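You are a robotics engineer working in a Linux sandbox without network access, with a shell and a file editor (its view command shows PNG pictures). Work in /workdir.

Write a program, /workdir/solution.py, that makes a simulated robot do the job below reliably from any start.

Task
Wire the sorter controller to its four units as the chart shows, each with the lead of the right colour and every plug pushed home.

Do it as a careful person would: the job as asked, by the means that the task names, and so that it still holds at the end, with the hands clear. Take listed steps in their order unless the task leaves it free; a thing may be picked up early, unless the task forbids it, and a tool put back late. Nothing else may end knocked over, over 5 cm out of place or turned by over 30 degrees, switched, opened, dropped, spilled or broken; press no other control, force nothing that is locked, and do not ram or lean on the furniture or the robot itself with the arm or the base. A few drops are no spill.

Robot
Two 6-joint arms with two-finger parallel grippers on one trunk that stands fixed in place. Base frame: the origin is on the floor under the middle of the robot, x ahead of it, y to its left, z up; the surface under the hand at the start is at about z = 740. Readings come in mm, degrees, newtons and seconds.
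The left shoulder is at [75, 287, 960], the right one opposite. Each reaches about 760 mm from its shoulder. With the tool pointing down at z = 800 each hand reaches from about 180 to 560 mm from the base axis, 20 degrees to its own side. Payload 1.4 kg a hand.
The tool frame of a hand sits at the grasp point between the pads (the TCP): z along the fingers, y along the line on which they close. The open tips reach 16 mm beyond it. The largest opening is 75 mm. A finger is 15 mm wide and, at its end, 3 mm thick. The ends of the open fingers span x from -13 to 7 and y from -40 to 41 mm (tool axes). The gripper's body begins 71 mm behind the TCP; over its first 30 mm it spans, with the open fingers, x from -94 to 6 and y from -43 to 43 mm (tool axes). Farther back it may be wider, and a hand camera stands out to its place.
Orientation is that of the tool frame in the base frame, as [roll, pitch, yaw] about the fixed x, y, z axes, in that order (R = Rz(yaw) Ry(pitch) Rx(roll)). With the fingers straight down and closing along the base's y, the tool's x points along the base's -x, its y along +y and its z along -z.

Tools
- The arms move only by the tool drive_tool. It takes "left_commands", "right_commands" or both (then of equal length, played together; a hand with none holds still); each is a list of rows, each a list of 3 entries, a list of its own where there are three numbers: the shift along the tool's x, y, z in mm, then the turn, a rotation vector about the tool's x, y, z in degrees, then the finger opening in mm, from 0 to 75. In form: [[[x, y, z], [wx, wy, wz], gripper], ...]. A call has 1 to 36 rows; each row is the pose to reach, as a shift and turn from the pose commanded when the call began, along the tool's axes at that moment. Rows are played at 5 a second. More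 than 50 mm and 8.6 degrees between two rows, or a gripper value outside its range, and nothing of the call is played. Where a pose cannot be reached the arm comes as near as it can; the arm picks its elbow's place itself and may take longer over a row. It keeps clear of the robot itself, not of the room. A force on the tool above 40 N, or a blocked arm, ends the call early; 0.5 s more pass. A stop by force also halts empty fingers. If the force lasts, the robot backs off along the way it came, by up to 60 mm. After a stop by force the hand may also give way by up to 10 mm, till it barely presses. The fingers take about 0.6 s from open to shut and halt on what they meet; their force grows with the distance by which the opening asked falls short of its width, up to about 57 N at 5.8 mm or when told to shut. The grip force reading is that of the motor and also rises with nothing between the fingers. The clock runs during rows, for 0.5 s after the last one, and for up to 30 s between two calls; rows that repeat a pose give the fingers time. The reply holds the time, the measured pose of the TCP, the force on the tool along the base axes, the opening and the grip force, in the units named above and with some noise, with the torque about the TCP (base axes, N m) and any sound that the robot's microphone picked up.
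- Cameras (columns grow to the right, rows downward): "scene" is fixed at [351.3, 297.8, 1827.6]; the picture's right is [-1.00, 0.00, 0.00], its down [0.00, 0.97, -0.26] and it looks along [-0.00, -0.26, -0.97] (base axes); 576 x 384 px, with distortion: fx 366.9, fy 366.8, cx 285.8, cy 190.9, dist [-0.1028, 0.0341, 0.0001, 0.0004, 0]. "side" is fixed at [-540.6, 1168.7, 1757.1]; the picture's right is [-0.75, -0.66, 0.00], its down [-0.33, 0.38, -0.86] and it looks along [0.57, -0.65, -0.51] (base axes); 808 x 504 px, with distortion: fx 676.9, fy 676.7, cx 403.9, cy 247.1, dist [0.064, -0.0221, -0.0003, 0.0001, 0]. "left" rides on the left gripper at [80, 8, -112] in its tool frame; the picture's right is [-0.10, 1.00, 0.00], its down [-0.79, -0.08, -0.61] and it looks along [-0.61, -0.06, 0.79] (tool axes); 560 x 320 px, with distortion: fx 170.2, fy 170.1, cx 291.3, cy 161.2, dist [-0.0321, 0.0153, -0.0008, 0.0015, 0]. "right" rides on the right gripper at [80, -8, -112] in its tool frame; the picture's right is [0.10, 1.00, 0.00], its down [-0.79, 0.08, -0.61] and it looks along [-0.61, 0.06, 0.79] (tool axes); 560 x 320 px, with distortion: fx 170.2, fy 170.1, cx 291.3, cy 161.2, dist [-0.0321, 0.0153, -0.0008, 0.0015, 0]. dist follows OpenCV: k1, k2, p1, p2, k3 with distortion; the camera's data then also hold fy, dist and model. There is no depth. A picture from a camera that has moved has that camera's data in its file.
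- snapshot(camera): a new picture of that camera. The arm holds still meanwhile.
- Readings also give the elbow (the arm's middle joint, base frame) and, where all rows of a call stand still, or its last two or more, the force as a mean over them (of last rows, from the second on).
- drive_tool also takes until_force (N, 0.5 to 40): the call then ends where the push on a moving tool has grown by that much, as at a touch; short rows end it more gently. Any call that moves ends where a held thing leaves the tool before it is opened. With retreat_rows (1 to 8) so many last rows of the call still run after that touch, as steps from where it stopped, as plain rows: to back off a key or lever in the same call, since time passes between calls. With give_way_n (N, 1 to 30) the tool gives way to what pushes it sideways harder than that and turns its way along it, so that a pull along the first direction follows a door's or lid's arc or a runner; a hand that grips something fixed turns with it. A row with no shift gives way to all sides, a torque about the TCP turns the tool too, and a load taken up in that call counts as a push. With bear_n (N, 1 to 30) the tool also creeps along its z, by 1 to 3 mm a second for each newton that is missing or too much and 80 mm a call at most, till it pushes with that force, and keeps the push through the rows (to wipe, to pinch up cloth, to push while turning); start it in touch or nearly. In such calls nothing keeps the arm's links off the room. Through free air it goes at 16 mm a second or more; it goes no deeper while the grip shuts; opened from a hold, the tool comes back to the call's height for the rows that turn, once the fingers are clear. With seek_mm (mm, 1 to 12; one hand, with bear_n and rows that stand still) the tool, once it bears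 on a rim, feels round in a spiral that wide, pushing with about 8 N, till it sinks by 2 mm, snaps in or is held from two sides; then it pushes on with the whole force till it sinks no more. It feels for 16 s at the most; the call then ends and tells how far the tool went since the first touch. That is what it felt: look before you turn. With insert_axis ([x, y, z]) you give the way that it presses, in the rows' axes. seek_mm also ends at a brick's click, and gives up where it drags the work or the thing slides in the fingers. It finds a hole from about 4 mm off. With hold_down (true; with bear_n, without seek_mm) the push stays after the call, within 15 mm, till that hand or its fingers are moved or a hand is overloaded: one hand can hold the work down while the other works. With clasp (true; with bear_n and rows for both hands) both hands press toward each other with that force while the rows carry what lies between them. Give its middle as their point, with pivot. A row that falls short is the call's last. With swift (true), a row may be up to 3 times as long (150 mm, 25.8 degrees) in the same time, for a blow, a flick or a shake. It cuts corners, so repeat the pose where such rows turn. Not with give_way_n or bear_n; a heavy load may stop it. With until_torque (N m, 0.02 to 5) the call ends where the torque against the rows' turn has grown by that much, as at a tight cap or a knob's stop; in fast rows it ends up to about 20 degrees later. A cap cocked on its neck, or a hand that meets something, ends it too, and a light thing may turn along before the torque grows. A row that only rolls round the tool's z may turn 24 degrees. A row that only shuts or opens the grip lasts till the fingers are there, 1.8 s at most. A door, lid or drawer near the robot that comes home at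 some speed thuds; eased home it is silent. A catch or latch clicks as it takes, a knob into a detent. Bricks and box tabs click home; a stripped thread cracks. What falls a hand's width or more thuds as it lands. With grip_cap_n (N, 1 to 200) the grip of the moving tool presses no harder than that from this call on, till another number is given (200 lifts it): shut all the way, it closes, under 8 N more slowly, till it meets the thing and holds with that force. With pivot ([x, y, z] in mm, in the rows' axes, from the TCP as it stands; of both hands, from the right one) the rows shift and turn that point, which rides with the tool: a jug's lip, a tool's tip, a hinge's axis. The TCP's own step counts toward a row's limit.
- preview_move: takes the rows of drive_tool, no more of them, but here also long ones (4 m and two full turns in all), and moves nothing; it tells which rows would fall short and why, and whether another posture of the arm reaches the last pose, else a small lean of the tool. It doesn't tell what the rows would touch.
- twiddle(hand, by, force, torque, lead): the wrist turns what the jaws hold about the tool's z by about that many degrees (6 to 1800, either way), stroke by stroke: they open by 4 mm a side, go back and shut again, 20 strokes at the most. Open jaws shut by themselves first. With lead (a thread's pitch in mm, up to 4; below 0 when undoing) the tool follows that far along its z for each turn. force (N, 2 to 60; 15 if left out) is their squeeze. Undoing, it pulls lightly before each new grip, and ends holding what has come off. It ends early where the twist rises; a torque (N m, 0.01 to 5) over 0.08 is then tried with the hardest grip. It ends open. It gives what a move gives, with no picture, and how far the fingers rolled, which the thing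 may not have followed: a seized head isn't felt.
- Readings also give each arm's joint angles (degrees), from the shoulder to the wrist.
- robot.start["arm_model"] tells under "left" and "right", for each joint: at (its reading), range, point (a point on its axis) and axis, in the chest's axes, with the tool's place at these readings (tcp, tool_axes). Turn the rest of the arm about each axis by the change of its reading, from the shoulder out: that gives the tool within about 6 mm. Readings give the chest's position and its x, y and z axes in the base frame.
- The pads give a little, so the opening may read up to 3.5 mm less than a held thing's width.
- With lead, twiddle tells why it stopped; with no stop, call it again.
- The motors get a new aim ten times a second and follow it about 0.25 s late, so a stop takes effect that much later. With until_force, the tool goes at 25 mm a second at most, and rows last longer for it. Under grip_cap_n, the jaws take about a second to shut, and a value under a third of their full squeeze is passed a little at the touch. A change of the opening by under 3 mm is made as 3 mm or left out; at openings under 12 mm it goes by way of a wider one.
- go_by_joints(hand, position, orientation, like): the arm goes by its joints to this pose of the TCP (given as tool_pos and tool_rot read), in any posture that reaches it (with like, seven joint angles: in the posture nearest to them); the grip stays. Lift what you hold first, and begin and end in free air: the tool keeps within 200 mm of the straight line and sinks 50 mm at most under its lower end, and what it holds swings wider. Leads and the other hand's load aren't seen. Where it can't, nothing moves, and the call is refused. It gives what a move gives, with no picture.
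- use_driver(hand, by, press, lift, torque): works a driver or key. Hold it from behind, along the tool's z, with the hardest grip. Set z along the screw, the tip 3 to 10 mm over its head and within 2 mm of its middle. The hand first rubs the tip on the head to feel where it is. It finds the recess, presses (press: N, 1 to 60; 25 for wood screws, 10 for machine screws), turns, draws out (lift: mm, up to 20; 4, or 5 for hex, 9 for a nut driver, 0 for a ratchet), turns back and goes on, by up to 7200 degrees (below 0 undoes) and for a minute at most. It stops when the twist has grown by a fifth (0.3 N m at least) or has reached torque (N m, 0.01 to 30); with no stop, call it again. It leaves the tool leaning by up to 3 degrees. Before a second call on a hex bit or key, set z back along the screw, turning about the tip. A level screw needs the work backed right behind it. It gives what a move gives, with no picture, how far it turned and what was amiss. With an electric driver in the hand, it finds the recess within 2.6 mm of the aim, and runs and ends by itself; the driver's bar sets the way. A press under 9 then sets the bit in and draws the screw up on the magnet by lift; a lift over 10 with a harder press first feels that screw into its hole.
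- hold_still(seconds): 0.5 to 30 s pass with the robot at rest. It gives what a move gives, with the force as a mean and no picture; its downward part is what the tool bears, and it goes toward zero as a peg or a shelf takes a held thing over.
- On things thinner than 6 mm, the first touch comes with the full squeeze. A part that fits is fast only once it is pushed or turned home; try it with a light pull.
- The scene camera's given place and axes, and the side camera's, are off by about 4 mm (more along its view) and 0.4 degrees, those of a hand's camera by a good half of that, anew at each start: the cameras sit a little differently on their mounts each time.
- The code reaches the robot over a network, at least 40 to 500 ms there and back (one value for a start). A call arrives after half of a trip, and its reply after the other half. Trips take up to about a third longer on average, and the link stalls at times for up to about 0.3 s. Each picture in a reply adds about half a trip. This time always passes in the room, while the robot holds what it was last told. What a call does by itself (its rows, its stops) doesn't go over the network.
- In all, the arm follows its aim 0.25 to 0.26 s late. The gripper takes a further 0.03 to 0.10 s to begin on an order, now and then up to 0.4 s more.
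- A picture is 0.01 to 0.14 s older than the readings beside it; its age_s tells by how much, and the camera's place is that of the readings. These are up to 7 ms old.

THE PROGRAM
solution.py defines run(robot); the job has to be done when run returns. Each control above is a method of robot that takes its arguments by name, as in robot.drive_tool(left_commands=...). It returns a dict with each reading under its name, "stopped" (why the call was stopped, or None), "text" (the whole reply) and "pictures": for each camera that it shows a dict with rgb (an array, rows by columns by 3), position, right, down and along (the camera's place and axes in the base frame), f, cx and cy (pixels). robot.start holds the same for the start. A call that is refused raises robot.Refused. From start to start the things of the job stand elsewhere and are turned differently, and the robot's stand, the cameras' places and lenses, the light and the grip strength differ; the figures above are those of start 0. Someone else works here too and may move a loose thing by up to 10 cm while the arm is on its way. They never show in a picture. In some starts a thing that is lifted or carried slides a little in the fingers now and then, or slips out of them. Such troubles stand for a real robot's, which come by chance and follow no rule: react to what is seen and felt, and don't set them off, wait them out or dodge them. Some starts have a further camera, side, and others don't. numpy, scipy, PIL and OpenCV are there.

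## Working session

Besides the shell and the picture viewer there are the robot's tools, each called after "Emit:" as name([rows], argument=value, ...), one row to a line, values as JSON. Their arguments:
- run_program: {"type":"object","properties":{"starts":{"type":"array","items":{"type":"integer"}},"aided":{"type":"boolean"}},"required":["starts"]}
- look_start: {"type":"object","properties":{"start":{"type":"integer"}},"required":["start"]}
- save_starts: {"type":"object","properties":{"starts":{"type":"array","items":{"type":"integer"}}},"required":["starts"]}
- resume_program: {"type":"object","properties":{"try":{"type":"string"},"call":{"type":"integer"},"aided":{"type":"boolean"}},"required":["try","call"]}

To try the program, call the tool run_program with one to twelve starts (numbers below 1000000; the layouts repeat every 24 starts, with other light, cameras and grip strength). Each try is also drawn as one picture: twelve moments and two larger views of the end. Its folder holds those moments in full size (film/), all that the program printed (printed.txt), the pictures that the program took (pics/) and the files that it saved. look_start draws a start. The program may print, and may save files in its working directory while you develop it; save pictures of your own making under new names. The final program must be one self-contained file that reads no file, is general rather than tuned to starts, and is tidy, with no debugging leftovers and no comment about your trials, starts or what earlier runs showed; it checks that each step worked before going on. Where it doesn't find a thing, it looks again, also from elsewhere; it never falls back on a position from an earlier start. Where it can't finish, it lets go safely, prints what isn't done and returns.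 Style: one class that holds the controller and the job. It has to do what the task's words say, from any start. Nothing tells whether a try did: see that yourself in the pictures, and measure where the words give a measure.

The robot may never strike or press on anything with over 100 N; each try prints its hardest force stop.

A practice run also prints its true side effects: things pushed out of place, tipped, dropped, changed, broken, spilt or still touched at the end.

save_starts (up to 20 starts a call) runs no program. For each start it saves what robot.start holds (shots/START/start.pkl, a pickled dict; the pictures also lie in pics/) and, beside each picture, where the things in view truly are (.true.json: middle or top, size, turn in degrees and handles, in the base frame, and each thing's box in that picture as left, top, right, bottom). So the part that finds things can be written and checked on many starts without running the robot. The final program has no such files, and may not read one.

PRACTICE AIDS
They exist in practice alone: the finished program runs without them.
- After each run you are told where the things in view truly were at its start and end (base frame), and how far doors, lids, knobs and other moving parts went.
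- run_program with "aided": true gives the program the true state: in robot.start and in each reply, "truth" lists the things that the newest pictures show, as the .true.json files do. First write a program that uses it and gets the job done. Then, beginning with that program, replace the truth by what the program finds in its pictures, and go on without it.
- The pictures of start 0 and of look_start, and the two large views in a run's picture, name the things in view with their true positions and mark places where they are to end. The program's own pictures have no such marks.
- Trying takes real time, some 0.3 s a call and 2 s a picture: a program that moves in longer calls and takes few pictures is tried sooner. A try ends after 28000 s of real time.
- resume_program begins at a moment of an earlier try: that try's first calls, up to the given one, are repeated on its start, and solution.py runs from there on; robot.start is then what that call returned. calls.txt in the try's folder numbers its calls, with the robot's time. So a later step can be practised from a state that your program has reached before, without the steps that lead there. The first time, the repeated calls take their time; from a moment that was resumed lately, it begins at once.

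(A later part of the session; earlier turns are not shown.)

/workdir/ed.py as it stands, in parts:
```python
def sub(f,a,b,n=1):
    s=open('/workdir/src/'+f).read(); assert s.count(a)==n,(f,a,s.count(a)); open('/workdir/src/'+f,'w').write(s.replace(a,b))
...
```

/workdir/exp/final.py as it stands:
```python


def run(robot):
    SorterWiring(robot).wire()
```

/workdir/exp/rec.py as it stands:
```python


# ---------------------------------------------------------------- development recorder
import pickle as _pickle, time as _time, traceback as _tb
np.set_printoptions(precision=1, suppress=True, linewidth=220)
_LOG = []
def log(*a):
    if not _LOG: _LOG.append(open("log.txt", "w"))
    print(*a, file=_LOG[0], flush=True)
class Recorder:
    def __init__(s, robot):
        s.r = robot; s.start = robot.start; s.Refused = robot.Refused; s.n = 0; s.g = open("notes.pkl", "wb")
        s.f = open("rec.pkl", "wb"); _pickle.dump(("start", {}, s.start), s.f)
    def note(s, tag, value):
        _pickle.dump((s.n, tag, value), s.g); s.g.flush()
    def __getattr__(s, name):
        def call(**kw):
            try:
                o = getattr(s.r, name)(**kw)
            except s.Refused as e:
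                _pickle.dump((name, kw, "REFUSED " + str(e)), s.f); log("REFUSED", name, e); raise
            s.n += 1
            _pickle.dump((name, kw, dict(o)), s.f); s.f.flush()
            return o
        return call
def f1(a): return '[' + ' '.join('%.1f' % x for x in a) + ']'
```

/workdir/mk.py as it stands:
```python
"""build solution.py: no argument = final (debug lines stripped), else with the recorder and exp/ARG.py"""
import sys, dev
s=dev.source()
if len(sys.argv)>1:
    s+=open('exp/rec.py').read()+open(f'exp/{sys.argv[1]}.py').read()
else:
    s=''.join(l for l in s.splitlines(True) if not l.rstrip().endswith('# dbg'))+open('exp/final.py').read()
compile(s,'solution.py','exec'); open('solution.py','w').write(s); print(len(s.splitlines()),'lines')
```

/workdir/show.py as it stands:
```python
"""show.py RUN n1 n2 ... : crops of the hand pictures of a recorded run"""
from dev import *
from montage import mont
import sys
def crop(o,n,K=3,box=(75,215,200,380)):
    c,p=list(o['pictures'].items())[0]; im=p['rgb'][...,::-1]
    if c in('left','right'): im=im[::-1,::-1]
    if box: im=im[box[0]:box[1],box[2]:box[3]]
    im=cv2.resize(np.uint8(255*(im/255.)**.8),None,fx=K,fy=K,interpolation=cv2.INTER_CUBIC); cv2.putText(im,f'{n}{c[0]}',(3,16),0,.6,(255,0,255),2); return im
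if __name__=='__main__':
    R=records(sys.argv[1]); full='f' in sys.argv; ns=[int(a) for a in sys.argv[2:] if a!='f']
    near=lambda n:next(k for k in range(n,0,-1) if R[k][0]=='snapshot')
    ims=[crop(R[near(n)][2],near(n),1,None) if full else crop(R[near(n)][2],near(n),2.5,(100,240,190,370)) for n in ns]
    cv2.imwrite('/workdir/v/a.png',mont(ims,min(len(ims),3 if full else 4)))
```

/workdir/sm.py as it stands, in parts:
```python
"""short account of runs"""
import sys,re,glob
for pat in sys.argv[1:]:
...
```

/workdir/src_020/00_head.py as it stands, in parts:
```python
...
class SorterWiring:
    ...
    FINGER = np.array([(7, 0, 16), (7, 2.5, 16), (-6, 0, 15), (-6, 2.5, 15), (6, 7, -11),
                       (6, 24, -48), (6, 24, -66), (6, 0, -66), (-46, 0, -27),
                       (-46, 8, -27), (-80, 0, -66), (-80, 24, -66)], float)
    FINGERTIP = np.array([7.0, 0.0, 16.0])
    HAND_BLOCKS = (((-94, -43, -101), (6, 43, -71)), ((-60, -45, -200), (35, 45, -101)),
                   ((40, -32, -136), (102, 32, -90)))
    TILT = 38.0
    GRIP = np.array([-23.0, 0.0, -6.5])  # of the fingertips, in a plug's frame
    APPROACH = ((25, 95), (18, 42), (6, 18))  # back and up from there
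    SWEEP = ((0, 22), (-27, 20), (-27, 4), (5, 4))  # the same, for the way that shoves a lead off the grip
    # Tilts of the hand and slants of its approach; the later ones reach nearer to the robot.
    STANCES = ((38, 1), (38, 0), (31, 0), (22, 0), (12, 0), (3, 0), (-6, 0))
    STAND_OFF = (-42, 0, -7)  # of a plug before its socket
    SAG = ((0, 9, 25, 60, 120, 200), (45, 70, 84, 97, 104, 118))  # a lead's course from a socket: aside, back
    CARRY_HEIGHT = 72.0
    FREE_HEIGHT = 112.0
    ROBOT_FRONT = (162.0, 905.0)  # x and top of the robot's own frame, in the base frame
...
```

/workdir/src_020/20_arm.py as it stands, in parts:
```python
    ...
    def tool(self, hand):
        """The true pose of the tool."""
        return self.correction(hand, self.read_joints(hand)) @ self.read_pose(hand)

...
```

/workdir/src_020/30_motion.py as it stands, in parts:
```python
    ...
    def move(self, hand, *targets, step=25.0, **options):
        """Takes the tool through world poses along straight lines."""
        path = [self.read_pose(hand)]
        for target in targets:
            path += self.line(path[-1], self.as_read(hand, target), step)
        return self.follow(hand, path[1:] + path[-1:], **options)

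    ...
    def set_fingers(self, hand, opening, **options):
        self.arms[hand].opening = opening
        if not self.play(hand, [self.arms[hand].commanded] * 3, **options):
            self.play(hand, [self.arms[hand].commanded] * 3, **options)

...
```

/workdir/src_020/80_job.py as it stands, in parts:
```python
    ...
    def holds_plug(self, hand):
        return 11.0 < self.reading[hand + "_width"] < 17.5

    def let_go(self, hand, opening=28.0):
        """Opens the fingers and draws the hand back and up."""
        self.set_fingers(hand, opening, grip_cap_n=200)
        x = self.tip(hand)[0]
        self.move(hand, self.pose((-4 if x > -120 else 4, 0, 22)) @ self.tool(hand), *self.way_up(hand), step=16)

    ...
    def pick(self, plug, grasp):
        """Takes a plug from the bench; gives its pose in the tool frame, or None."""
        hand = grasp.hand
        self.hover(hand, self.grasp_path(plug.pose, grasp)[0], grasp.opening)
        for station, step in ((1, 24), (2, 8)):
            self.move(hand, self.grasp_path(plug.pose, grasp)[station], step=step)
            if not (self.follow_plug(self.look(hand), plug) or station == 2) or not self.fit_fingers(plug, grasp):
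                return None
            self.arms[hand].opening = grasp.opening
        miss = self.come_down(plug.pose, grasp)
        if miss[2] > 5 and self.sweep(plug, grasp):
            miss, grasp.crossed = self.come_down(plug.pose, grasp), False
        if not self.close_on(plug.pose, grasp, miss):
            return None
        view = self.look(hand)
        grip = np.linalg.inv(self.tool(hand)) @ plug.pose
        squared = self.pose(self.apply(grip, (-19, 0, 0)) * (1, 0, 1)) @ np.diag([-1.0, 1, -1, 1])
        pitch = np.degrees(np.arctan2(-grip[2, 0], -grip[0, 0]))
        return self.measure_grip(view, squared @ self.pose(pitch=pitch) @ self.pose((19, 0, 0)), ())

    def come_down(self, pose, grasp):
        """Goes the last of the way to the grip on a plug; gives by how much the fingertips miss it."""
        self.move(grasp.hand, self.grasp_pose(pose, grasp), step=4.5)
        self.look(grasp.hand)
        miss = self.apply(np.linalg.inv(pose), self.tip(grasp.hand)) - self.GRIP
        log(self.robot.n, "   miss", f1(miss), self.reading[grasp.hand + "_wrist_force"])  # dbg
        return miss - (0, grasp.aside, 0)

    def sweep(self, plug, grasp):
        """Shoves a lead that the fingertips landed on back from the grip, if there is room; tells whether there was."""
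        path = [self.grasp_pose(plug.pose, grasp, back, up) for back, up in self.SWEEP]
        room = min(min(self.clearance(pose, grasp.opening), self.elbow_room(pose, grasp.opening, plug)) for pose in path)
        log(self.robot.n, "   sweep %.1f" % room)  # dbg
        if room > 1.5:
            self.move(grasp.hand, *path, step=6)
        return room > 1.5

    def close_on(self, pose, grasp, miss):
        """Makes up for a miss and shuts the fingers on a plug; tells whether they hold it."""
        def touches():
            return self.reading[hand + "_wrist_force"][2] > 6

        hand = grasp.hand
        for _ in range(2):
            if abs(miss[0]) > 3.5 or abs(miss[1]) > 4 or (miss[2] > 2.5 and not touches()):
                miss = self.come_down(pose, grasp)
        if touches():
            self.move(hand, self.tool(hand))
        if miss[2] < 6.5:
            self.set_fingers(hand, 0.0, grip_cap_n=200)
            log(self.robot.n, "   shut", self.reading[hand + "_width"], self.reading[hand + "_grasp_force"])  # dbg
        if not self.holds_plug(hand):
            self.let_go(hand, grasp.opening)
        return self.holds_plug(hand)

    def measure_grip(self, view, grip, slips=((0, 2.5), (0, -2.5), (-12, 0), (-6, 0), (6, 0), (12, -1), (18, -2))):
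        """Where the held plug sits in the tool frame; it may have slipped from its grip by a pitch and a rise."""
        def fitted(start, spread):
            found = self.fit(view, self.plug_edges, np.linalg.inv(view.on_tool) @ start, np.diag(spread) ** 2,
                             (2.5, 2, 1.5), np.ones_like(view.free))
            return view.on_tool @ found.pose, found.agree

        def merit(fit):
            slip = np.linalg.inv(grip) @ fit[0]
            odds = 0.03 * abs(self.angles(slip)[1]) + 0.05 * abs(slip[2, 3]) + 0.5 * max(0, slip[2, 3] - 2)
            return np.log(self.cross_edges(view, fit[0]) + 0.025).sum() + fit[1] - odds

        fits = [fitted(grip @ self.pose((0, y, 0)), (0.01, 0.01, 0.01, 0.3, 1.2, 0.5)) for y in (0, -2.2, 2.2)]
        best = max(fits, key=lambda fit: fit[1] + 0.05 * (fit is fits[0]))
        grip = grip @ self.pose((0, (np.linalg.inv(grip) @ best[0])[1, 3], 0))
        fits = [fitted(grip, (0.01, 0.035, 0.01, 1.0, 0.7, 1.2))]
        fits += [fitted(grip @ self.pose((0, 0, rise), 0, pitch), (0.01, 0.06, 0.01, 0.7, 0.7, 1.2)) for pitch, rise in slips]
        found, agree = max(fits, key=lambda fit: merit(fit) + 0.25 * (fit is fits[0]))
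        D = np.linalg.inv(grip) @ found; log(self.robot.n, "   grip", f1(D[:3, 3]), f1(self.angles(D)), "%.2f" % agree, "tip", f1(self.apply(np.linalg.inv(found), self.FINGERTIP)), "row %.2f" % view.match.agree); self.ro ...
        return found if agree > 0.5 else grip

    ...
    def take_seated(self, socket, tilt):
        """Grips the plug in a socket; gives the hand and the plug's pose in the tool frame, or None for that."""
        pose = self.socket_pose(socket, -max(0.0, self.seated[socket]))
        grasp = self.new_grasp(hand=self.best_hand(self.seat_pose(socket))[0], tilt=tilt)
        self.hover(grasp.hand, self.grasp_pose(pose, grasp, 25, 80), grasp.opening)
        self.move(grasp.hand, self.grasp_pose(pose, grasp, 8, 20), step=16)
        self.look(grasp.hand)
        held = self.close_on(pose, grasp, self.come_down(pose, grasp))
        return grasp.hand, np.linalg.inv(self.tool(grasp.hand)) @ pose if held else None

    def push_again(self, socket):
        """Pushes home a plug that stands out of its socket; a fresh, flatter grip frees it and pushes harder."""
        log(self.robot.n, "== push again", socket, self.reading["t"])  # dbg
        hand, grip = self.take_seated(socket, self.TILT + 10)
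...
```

```bash
cd /workdir && for r in 026_start29 027_start44 028_start23; do echo "#### $r"; cut -c1-220 runs/$r/log.txt; done
```

```text
#### 026_start29
10 view right [-63.7 -0.8 108.2] 0.86 y*2.0(-26,39,-4,0) y2.1(62,408,-9,0) b1.8(36,-419,-13,0) r*1.8(-10,99,14,0)
12 view right [-64.2 -127.3 111.6] 0.92 y*2.0(-26,39,-2,0) y2.1(62,408,-9,0) b*1.8(72,-131,-6,-1) b1.8(36,-419,-13,0) r*1.8(-12,98,14,0)
12 == connect C 43.4
12 haul right 23 [-16.1 -244.4 80.9 0.8] 0 25 -26
19    STOP stopped in row 1 (right hand): the force on the tool passed its limit at 40 N (the readings are from after the stop); the commanded pose is now the measured one
20    pinch 0.0 [-15.9 -244.9 1.3] [0.0, -0.2, -0.3]
22    pinch 3.0 [-13.8 -244.3 -1.6] [-2.7, -0.3, 3.5]
23    pinched {'white': 0.0, 'yellow': 0.0, 'blue': 0.39, 'red': 0.0}
END {}
#### 027_start44
10 view right [-65.3 0.6 111.7] 0.97 w*1.9(-51,-43,-8,0) b1.6(-86,-84,0,0) r*2.0(-27,-135,5,-1) r1.3(-96,167,19,0)
13 view left [-63.2 128.7 112.6] 0.97 w*1.9(-51,-43,-7,0) b1.6(-86,-84,0,0) r2.0(-27,-135,5,-1) r1.3(-96,167,19,0)
15 view left [-173.6 -2.3 111.8] 0.98 w*1.7(-51,-43,-8,0) w*1.4(-96,-431,-1,0) y*2.0(-116,14,-5,0) b*1.9(-84,-379,-1,0) b*1.8(-86,-86,0,0) r*2.1(-95,169,20,0) r2.0(-27,-135,5,-1)
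15 == connect B 96.6
15 pick {'hand': 'left', 'tilt': 38, 'slant': 1, 'opening': 34, 'aside': 0, 'roll': 0, 'crossed': np.True_} 0.20
18    follow 0.96 [-115.3 15.1 7.1][-5.0 0.8 0.0]0.67 [-111.6 14.9 7.4][-4.3 -0.6 -0.7]0.71 2.06
20    follow 0.93 [-114.8 15.1 7.1][-4.7 0.9 0.0]0.82 [-113.3 15.0 7.3][-4.6 1.2 -0.5]0.85 2.09
22    miss [13.5 -5.5 12.1] [-0.8, 0.0, 3.5]
22    sweep 22.8
25    miss [3.3 -0.5 1.1] [-2.2, 2.2, 2.1]
26    shut 15.2 53.6
27    grip [-0.7 -0.2 0.3] [0.1 1.6 -0.1] 0.66 tip [-18.3 2.6 -6.0] row 0.92
27    suits [4.1 31.7 51.9]
29    grip [-0.2 -0.0 -0.3] [-0.0 -1.1 -0.1] 0.83 tip [-18.1 2.8 -6.0] row 0.93
29    suits [4.7 31.7 53.1]
32    trim [1.1 -0.0 -0.3]
33    feel 0 [4.9 -0.6 1.6] [8.7 1.2 0.4]
34    heard snap
34    push 22 0 [17.7 0.5 -0.1] {'snap'}
39    seat B -0.2 0.87 1.00 row 0.92
END {'B': np.float64(-0.1562735558131268)}
#### 028_start23
8    seat B -0.2 0.89 1.00 row 0.90
8    seat D -0.3 0.92 1.00 row 0.90
11 view left [-139.5 -34.0 106.6] 0.84 w*1.3(-46,-36,-4,0) w*1.2(-100,-409,128,10) b*1.9(-29,-123,12,0) b1.9(65,-394,16,0) r*1.8(-95,230,27,0)
11 == connect A 140.6
11 pick {'hand': 'left', 'tilt': 38, 'slant': 1, 'opening': 34, 'aside': 0, 'roll': 0, 'crossed': np.True_} 0.21
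14    follow 0.90 [-45.9 -36.0 7.1][-5.4 -0.1 0.0]0.40
16    follow 0.77 [-46.8 -37.1 7.0][-4.4 -0.0 -0.2]0.40
18    miss [1.1 -3.9 3.8] [-0.8, 2.0, 1.7]
20    miss [3.5 -3.3 1.5] [-0.5, -0.6, 2.4]
21    shut 16.9 58.4
22    grip [-0.4 -0.0 1.1] [-0.2 0.5 -0.0] 0.56 tip [-14.8 2.8 -6.4] row 0.69
22    suits [2.1 31.4 73.4]
23    heard pop
24    grip [0.1 -0.0 -1.3] [-0.3 -2.4 0.0] 0.46 tip [-14.6 3.3 -5.7] row 0.68
24    suits [2.1 31.4 74.1]
27    trim [-0.4 1.8 -2.3]
28    feel 0 [0.6 1.5 -1.7] [1.4 1.2 -0.2]
29    push 22 0 [1.8 0.4 -1.0] {'pop'}
30    feel 2.5 [1.8 0.4 -1.0] [0.1 -2.0 -1.0]
31    push 22 0 [1.2 0.7 -1.4] {'pop'}
32    feel -2.5 [1.2 0.7 -1.4] [1.1 1.5 -0.8]
33    push 22 0 [1.3 1.1 -1.4] {'pop'}
34    feel 5 [1.3 1.1 -1.4] [-0.2 -2.0 -1.2]
35    push 22 0 [1.2 1.0 -1.7] {'pop'}
36    feel -5 [1.2 1.0 -1.7] [1.4 1.7 -1.1]
37    push 22 0 [1.2 0.7 -1.4] {'pop'}
39    grip [0.0 -0.1 -2.3] [-0.4 2.1 0.1] 0.59 tip [-14.9 3.9 -3.6] row 0.65
39    suits [1.4 34.2 71.7]
39 put down [-28.0 75.0 8.0] 37
END {'B': np.float64(-0.1635938080276686), 'D': np.float64(-0.3052384680097033)}
```

```bash
cd /workdir && cat show2.py; python3 show2.py 028_start23:11,14,16,18,20,22,24,27,39
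```

```text
"""show2.py RUN:n,n,n ... : crops of the hand pictures of several runs"""
from show import *
ims=[]
for a in sys.argv[1:]:
    run,ns=a.split(':'); R=records(run)
    for n in ns.split(','):
        k=next(k for k in range(int(n),0,-1) if R[k][0]=='snapshot'); ims.append(crop(R[k][2],k,2.2,(100,240,190,370)))
cv2.imwrite('/workdir/v/a.png',mont(ims,4))
```

View /workdir/v/a.png

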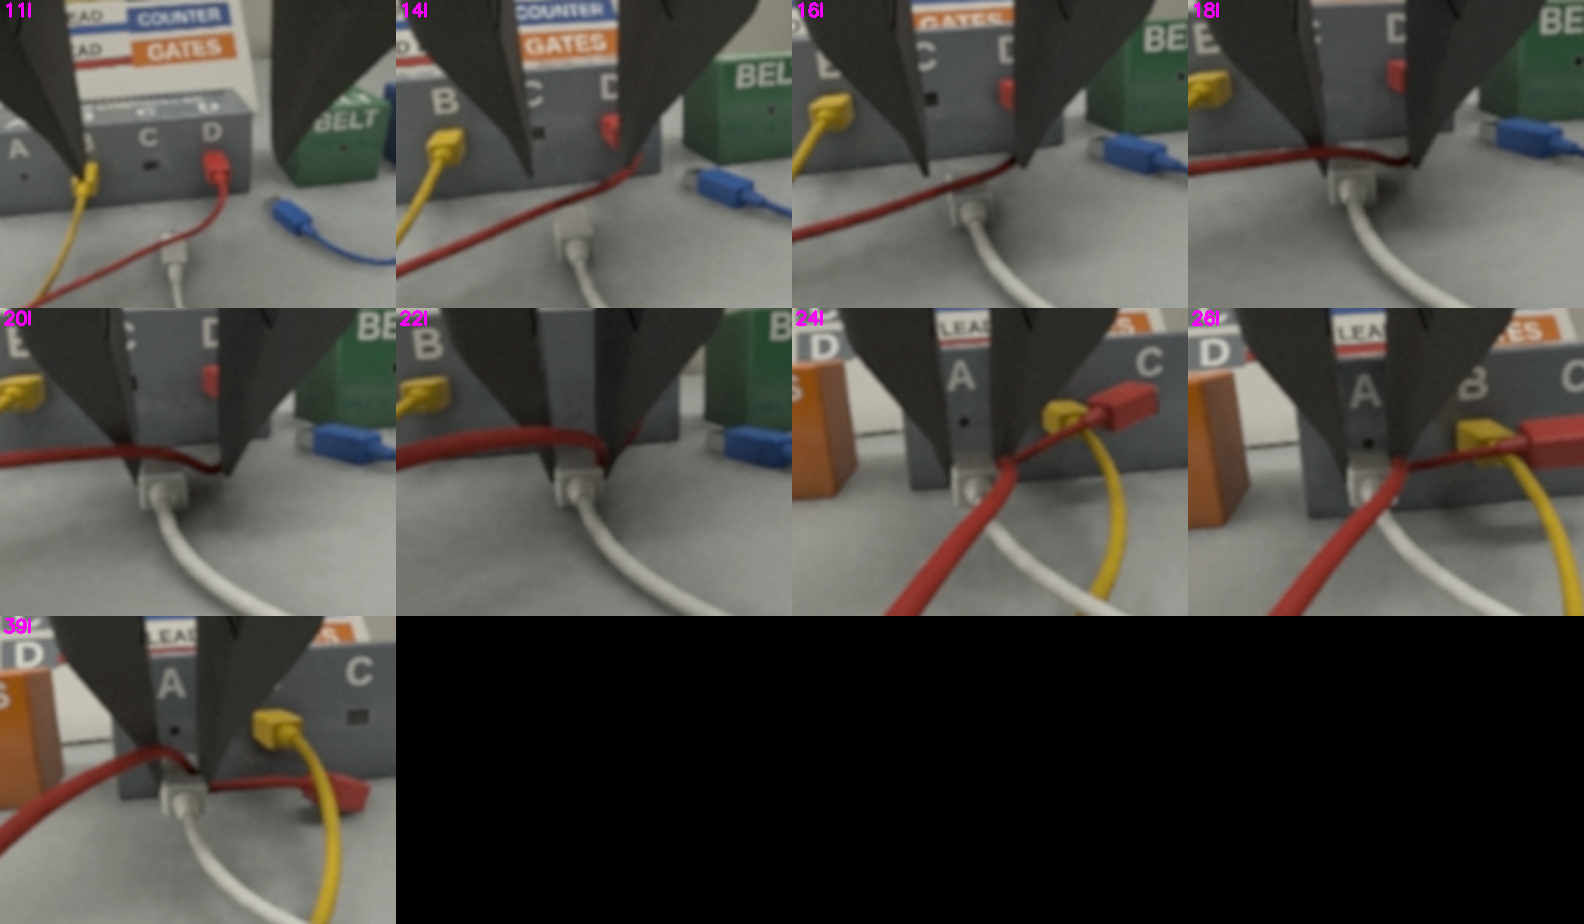

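```bash
cd /workdir && grep -H " shut " runs/0{1,2}*/log.txt | awk '{w=$3; if (w>15.5 && w<30) print $0}' | cut -c1-80; grep -h " shut " runs/0{1,2}*/log.txt | awk '{printf "%.1f\n",$3}' | sort -n | uniq -c | awk '{printf "%s:%s ",$2,$1}'
```

```text
runs/017_start17/log.txt:184    shut 25.7 0.1
runs/018_start22/log.txt:38    shut 19.2 50.8
runs/018_start22/log.txt:50    shut 18.5 51.7
runs/018_start22/log.txt:136    shut 19.0 50.8
runs/025_start25/log.txt:35    shut 18.5 56.2
runs/025_start27/log.txt:369    shut 19.8 51.3
runs/025_start31/log.txt:203    shut 16.0 56.6
runs/028_start23/log.txt:21    shut 16.9 58.4
0.0:7 0.3:1 1.8:1 2.2:1 2.6:1 3.3:1 13.1:1 14.6:7 14.7:28 14.8:98 14.9:44 15.0:92 15.1:128 15.2:65 15.3:5 15.4:7 16.0:1 16.9:1 18.5:2 19.0:1 19.2:1 19.8:1 25.7:1 
```

```bash
cd /workdir && sed -n '195,225p' runs/025_start31/log.txt | cut -c1-200; grep -n " shut 13.1" runs/*/log.txt; grep -h " shut " runs/0{1,2}*/log.txt | awk '$3>14 && $3<17 {print $3, $4}' | sort -n | awk '{a[$1]=a[$1]" "$2} END {for (k in a) print k, substr(a[k],1,30), "...", substr(a[k],length(a[k])-20)}' | sort -n
```

```text
runs/025_start27/log.txt:201:348    shut 13.1 51.4
14.6  53.1 56.7 57.1 58.7 58.9 59.1 ... 1 58.7 58.9 59.1 59.1
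14.7  53.3 55.6 55.8 56.1 56.1 56.7 ... 4 57.4 57.5 58.0 58.2
14.8  49.9 49.9 50.2 50.7 50.9 51.1 ... 2 59.3 59.3 59.6 59.7
14.9  50.6 50.7 51.0 51.0 51.0 51.1 ... 2 59.2 59.4 59.4 59.6
15.0  50.0 50.2 50.2 50.2 50.5 50.6 ... 2 58.2 58.7 58.8 59.2
15.1  49.7 50.7 50.7 50.8 50.8 50.9 ... 9 59.0 59.2 59.3 59.4
15.2  50.5 50.8 50.8 50.9 50.9 51.1 ... 2 59.3 59.3 59.3 59.3
15.3  56.7 56.9 57.2 57.2 57.5 ... 7 56.9 57.2 57.2 57.5
15.4  50.0 50.8 50.9 51.0 51.2 51.3 ... 9 51.0 51.2 51.3 57.1
16.0  56.6 ...  56.6
16.9  58.4 ...  58.4
```

```bash
cd /workdir && grep -n -A14 -B8 " shut 16.0" runs/025_start31/log.txt | cut -c1-200; python3 show2.py 025_start31:200,202,204,206 025_start27:345,347,349,351
```

```text
126-191    seat SENSOR -0.3 0.86 1.00 row 0.75
127-193 view left [-167.5 391.6 114.2] 0.81 r*1.9(-133,224,34,0)
128-195 view left [-174.6 224.2 109.1] 0.78 r*2.1(-133,224,34,0)
129-195 == connect GATES 333.3
130-195 pick {'hand': 'left', 'tilt': 38, 'slant': 0, 'creep': 0, 'opening': 34, 'aside': 0, 'roll': 0, 'crossed': False} -7 0.00
131-198    follow 0.83 [-133.8 224.6 6.6][34.3 0.2 0.1]0.87 [-133.9 224.7 6.7][34.4 0.5 1.2]0.87 2.10
132-200    follow 0.82 [-133.3 224.6 6.7][34.4 -0.9 0.0]0.91 [-133.6 224.6 6.7][34.7 -1.2 1.1]0.89 2.08
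133-202    miss [1.0 2.8 0.8] [0.5, -0.3, 1.5]
134:203    shut 16.0 56.6
135-204    grip [0.1 0.0 0.7] [-0.0 1.1 0.1] 0.67 tip [-22.4 -2.4 -4.4] row 0.79
136-204    suits [8.7 33.4 91.8]
137-206    grip [0.2 -0.2 1.7] [0.1 -0.5 -0.0] 0.63 tip [-22.5 -2.5 -6.4] row 0.68
138-206    suits [9.2 31.4 93.1]
139-209    trim [3.0 -4.2 3.6]
140-210    feel 0 [-1.0 1.1 -2.5] [0.7 4.7 3.1]
141-211    feel 2.5 [0.7 4.7 3.1] [-0.5 -1.4 3.5]
142-212    heard snap
143-212    push 22 0 [7.6 -0.1 6.0] {'snap'}
144-217    seat SENSOR 0.0 0.90 1.00 row 0.72
145-217    seat GATES 0.3 0.83 1.00 row 0.72
146-219    seat SENSOR -0.1 0.89 1.00 row 0.76
147-219    seat GATES 0.1 0.85 1.00 row 0.76
148-221    seat A 0.1 0.88 1.00 row 0.70
```

View /workdir/v/a.png

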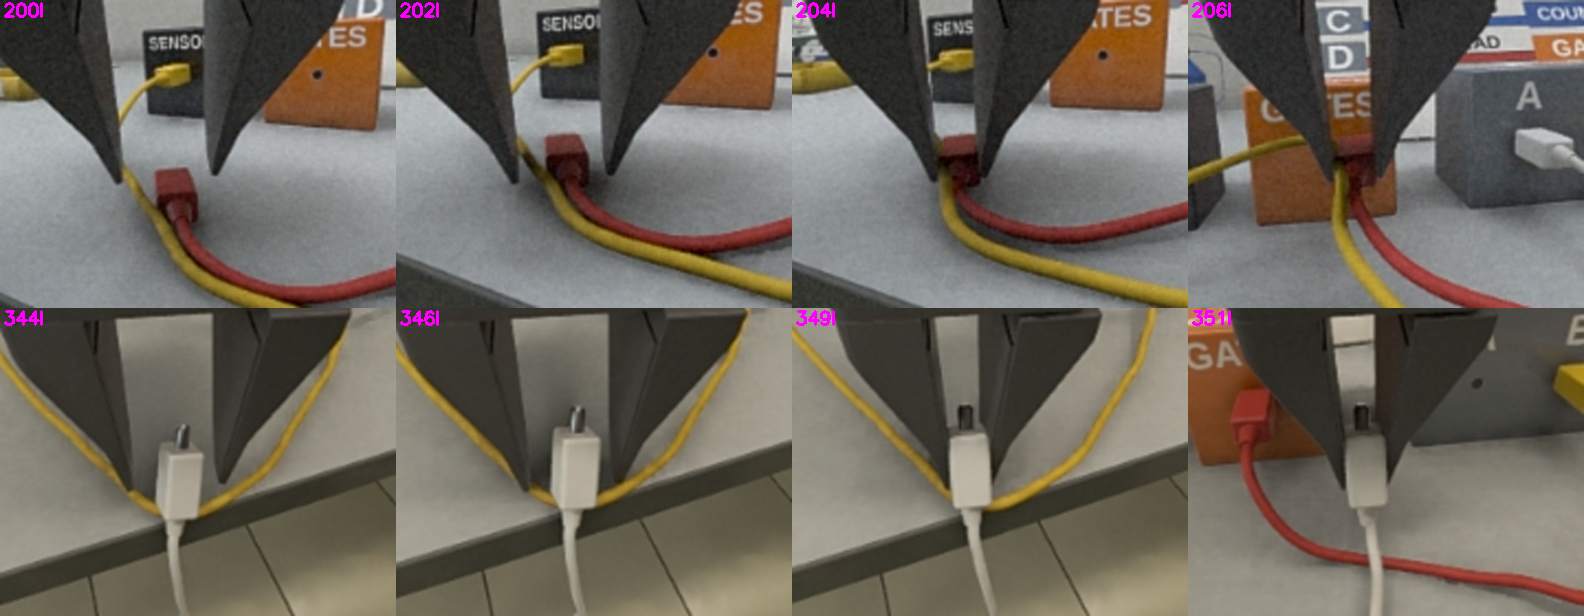

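```bash
cd /workdir && python3 - <<'E'
from ed import *
sub('80_job.py','''        if miss[2] > 5 and self.sweep(plug, grasp):
            miss, grasp.crossed = self.come_down(plug.pose, grasp), False
        if not self.close_on(plug.pose, grasp, miss):
            return None
''','''        if miss[2] < 5:
            self.close_on(plug.pose, grasp, miss)
        if self.reading[hand + "_width"] > self.BARE_GRIP:  # a lead is under the fingers or between them
            self.set_fingers(hand, grasp.opening)
            self.sweep(plug, grasp)
            self.close_on(plug.pose, grasp, self.come_down(plug.pose, grasp))
        if not self.holds_plug(hand):
            self.let_go(hand, grasp.opening)
            return None
''')
sub('80_job.py','''        """Shoves a lead that the fingertips landed on back from the grip, if there is room; tells whether there was."""''',
'''        """Shoves a lead that lies across a plug back from the grip, if there is room for that."""''')
sub('80_job.py','''            self.move(grasp.hand, *path, step=6)
        return room > 1.5
''','''            self.move(grasp.hand, *path, step=6)
            grasp.crossed = False
''')
sub('80_job.py','''shuts the fingers on a plug; tells whether they hold it."""''','''shuts the fingers on a plug, unless they are too high for it."""''')
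sub('80_job.py','''        if not self.holds_plug(hand):
            self.let_go(hand, grasp.opening)
        return self.holds_plug(hand)

    def measure_grip''','''
    def measure_grip''')
sub('80_job.py','''        held = self.close_on(pose, grasp, self.come_down(pose, grasp))
        return grasp.hand, np.linalg.inv(self.tool(grasp.hand)) @ pose if held else None
''','''        self.close_on(pose, grasp, self.come_down(pose, grasp))
        if self.holds_plug(grasp.hand):
            return grasp.hand, np.linalg.inv(self.tool(grasp.hand)) @ pose
        self.let_go(grasp.hand, grasp.opening)
        return grasp.hand, None
''')
sub('00_head.py','''    APPROACH =''','''    BARE_GRIP = 15.7  # the opening reads less than this on a plug alone
    APPROACH =''')
E
python3 mkres.py 018_start23:66:A 018_start21:63:D 025_start44:34:B 025_start41:109:C 025_start29:13:C
```

```text
1599 lines
[(118.5, [483.0, 4.6], 'A'), (127.2, [533.0, -45.4], 'D'), (68.9, [533.0, 4.6], 'B'), (171.5, [483.0, 104.6], 'C'), (24.1, [533.0, 4.6], 'C')]
```

Emit:
resume_program(try="018_start23", call=66, aided=true)

```text
start 23: the program ran to its end; ended at 195 s after 39 calls; force stops 0; side effects: none; picture: runs/029_start23/film.png
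truly, at the start (base frame, mm): yellow lead middle [347.0, 209.0, 743.0]; yellow plug middle [416.0, 411.0, 747.0], turned -84.0 degrees; yellow plug middle [455.0, 23.0, 747.0], turned -84.0 degrees; red lead middle [365.0, 206.0, 743.0]; red plug middle [387.0, 362.0, 747.0], turned -75.0 degrees; red plug middle [464.0, 82.0, 747.0], turned -75.0 degrees; white lead middle [320.0, -221.0, 743.0]; white plug middle [418.0, -31.0, 747.0], turned -93.0 degrees; white plug middle [396.0, -420.0, 747.0], turned -93.0 degrees; blue lead middle [432.0, -277.0, 743.0]; blue plug middle [445.0, -119.0, 747.0], turned -70.0 degrees; blue plug middle [542.0, -392.0, 747.0], turned -70.0 degrees
truly, at the end (base frame, mm): yellow lead middle [331.0, 192.0, 748.0]; yellow plug middle [401.0, 350.0, 747.0], turned -106.0 degrees; yellow plug middle [476.0, 30.0, 778.0], turned -90.0 degrees; red lead middle [366.0, 63.0, 755.0]; red plug middle [375.0, 218.0, 747.0], turned -71.0 degrees; red plug middle [474.0, -70.0, 778.0], turned -90.0 degrees; white lead middle [362.0, -115.0, 751.0]; white plug middle [474.0, 80.0, 778.0], turned -90.0 degrees; white plug middle [382.0, -353.0, 747.0], turned -127.0 degrees; blue lead middle [432.0, -277.0, 743.0]; blue plug middle [445.0, -119.0, 747.0], turned -70.0 degrees; blue plug middle [542.0, -392.0, 747.0], turned -70.0 degrees; bearing ball middle [397.0, -613.0, 761.0], turned -90.0 degrees; sorting cup middle [493.0, -535.0, 762.0], turned -90.0 degrees; bearing ball middle [439.0, -613.0, 761.0], turned -90.0 degrees; bearing ball middle [397.0, -655.0, 761.0], turned -90.0 degrees
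```

Emit:
resume_program(try="018_start21", call=63, aided=true)

```text
start 21: the program ran to its end; ended at 201 s after 36 calls; force stops 0; side effects: none; picture: runs/030_start21/film.png
truly, at the start (base frame, mm): yellow lead middle [402.0, 199.0, 743.0]; yellow plug middle [526.0, 373.0, 747.0], turned -101.0 degrees; yellow plug middle [453.0, -10.0, 747.0], turned -101.0 degrees; red lead middle [423.0, 202.0, 743.0]; red plug middle [525.0, 323.0, 747.0], turned -107.0 degrees; red plug middle [442.0, 45.0, 747.0], turned -107.0 degrees; white lead middle [338.0, -317.0, 742.0]; white plug middle [380.0, -107.0, 747.0], turned -77.0 degrees; white plug middle [466.0, -488.0, 747.0], turned -77.0 degrees; blue lead middle [444.0, -326.0, 743.0]; blue plug middle [477.0, -171.0, 747.0], turned -78.0 degrees; blue plug middle [537.0, -455.0, 747.0], turned -78.0 degrees; hand wheel middle [418.0, 735.0, 748.0], turned -90.0 degrees; scrap tray middle [608.0, 530.0, 755.0], turned -90.0 degrees
truly, at the end (base frame, mm): yellow lead middle [380.0, 127.0, 748.0]; yellow plug middle [463.0, 255.0, 747.0], turned -120.0 degrees; yellow plug middle [525.0, -20.0, 778.0], turned -90.0 degrees; red lead middle [429.0, 17.0, 759.0]; red plug middle [457.0, 174.0, 747.0], turned -75.0 degrees; red plug middle [524.0, -120.0, 778.0], turned -89.0 degrees; white lead middle [338.0, -317.0, 742.0]; white plug middle [380.0, -107.0, 747.0], turned -77.0 degrees; white plug middle [466.0, -488.0, 747.0], turned -77.0 degrees; blue lead middle [441.0, -212.0, 752.0]; blue plug middle [525.0, -71.0, 778.0], turned -90.0 degrees; blue plug middle [479.0, -366.0, 747.0], turned -100.0 degrees; wiring chart middle [776.0, -135.0, 873.0], turned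 -87.0 degrees; hand wheel middle [418.0, 735.0, 748.0], turned -90.0 degrees; scrap tray middle [608.0, 530.0, 755.0], turned -90.0 degrees; sorting cup middle [543.0, -585.0, 762.0], turned -90.0 degrees
```

```bash
cd /workdir && python3 sm.py '029*' '030*'; grep -h "miss\|sweep\|shut" runs/029*/log.txt runs/030*/log.txt; python3 mk.py job; cp src/* src_020/
```

```text
20    miss [1.6 -0.8 2.9] [-1.7, 1.7, 2.8]
22    miss [2.2 -0.4 1.3] [-0.7, 1.5, 3.7]
23    shut 14.8 54.1
17    miss [1.7 6.5 12.0] [-4.1, -1.9, 3.3]
18    sweep 23.1
21    miss [3.2 -2.9 1.7] [1.0, 0.5, 0.0]
22    shut 15.2 56.9
1591 lines
Traceback (most recent call last):
  File "/workdir/sm.py", line 12, in <module>
    d=eval(l[l.index('{'):l.index('}')+1]); out.append(d['hand'][0]+(str([d[k] for k in('tilt','slant','opening','aside','roll')]).replace(' ','') if (d['tilt'],d['slant'],d['opening'],d['roll'])!=(38,1,34,0) else '')+('X' if d.get('crossed',float(w[-1])>.05) else '')+('' if not d.get('creep') else 'c' if d['creep']>0 else 'b'))
  File "<string>", line 1, in <module>
NameError: name 'np' is not defined
```

```bash
cd /workdir && sed -i 's/^import sys,re,glob/import sys,re,glob,numpy as np/' sm.py && python3 sm.py '029*' '030*'
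```

```text
029_start23 13AX ok, 
END {'B': np.float64(-0.8261969302183445), 'D': np.float64(-0.22597985072584947), 'A': np.float64(-0.8158276672272109)}
030_start21 
 10 D: rX SWEEP w15.2 f p22 p27! 
END {'B': np.float64(-0.02946375875959838), 'C': np.float64(0.2961856380019735), 'D': np.float64(-0.2617650927201528)}
```

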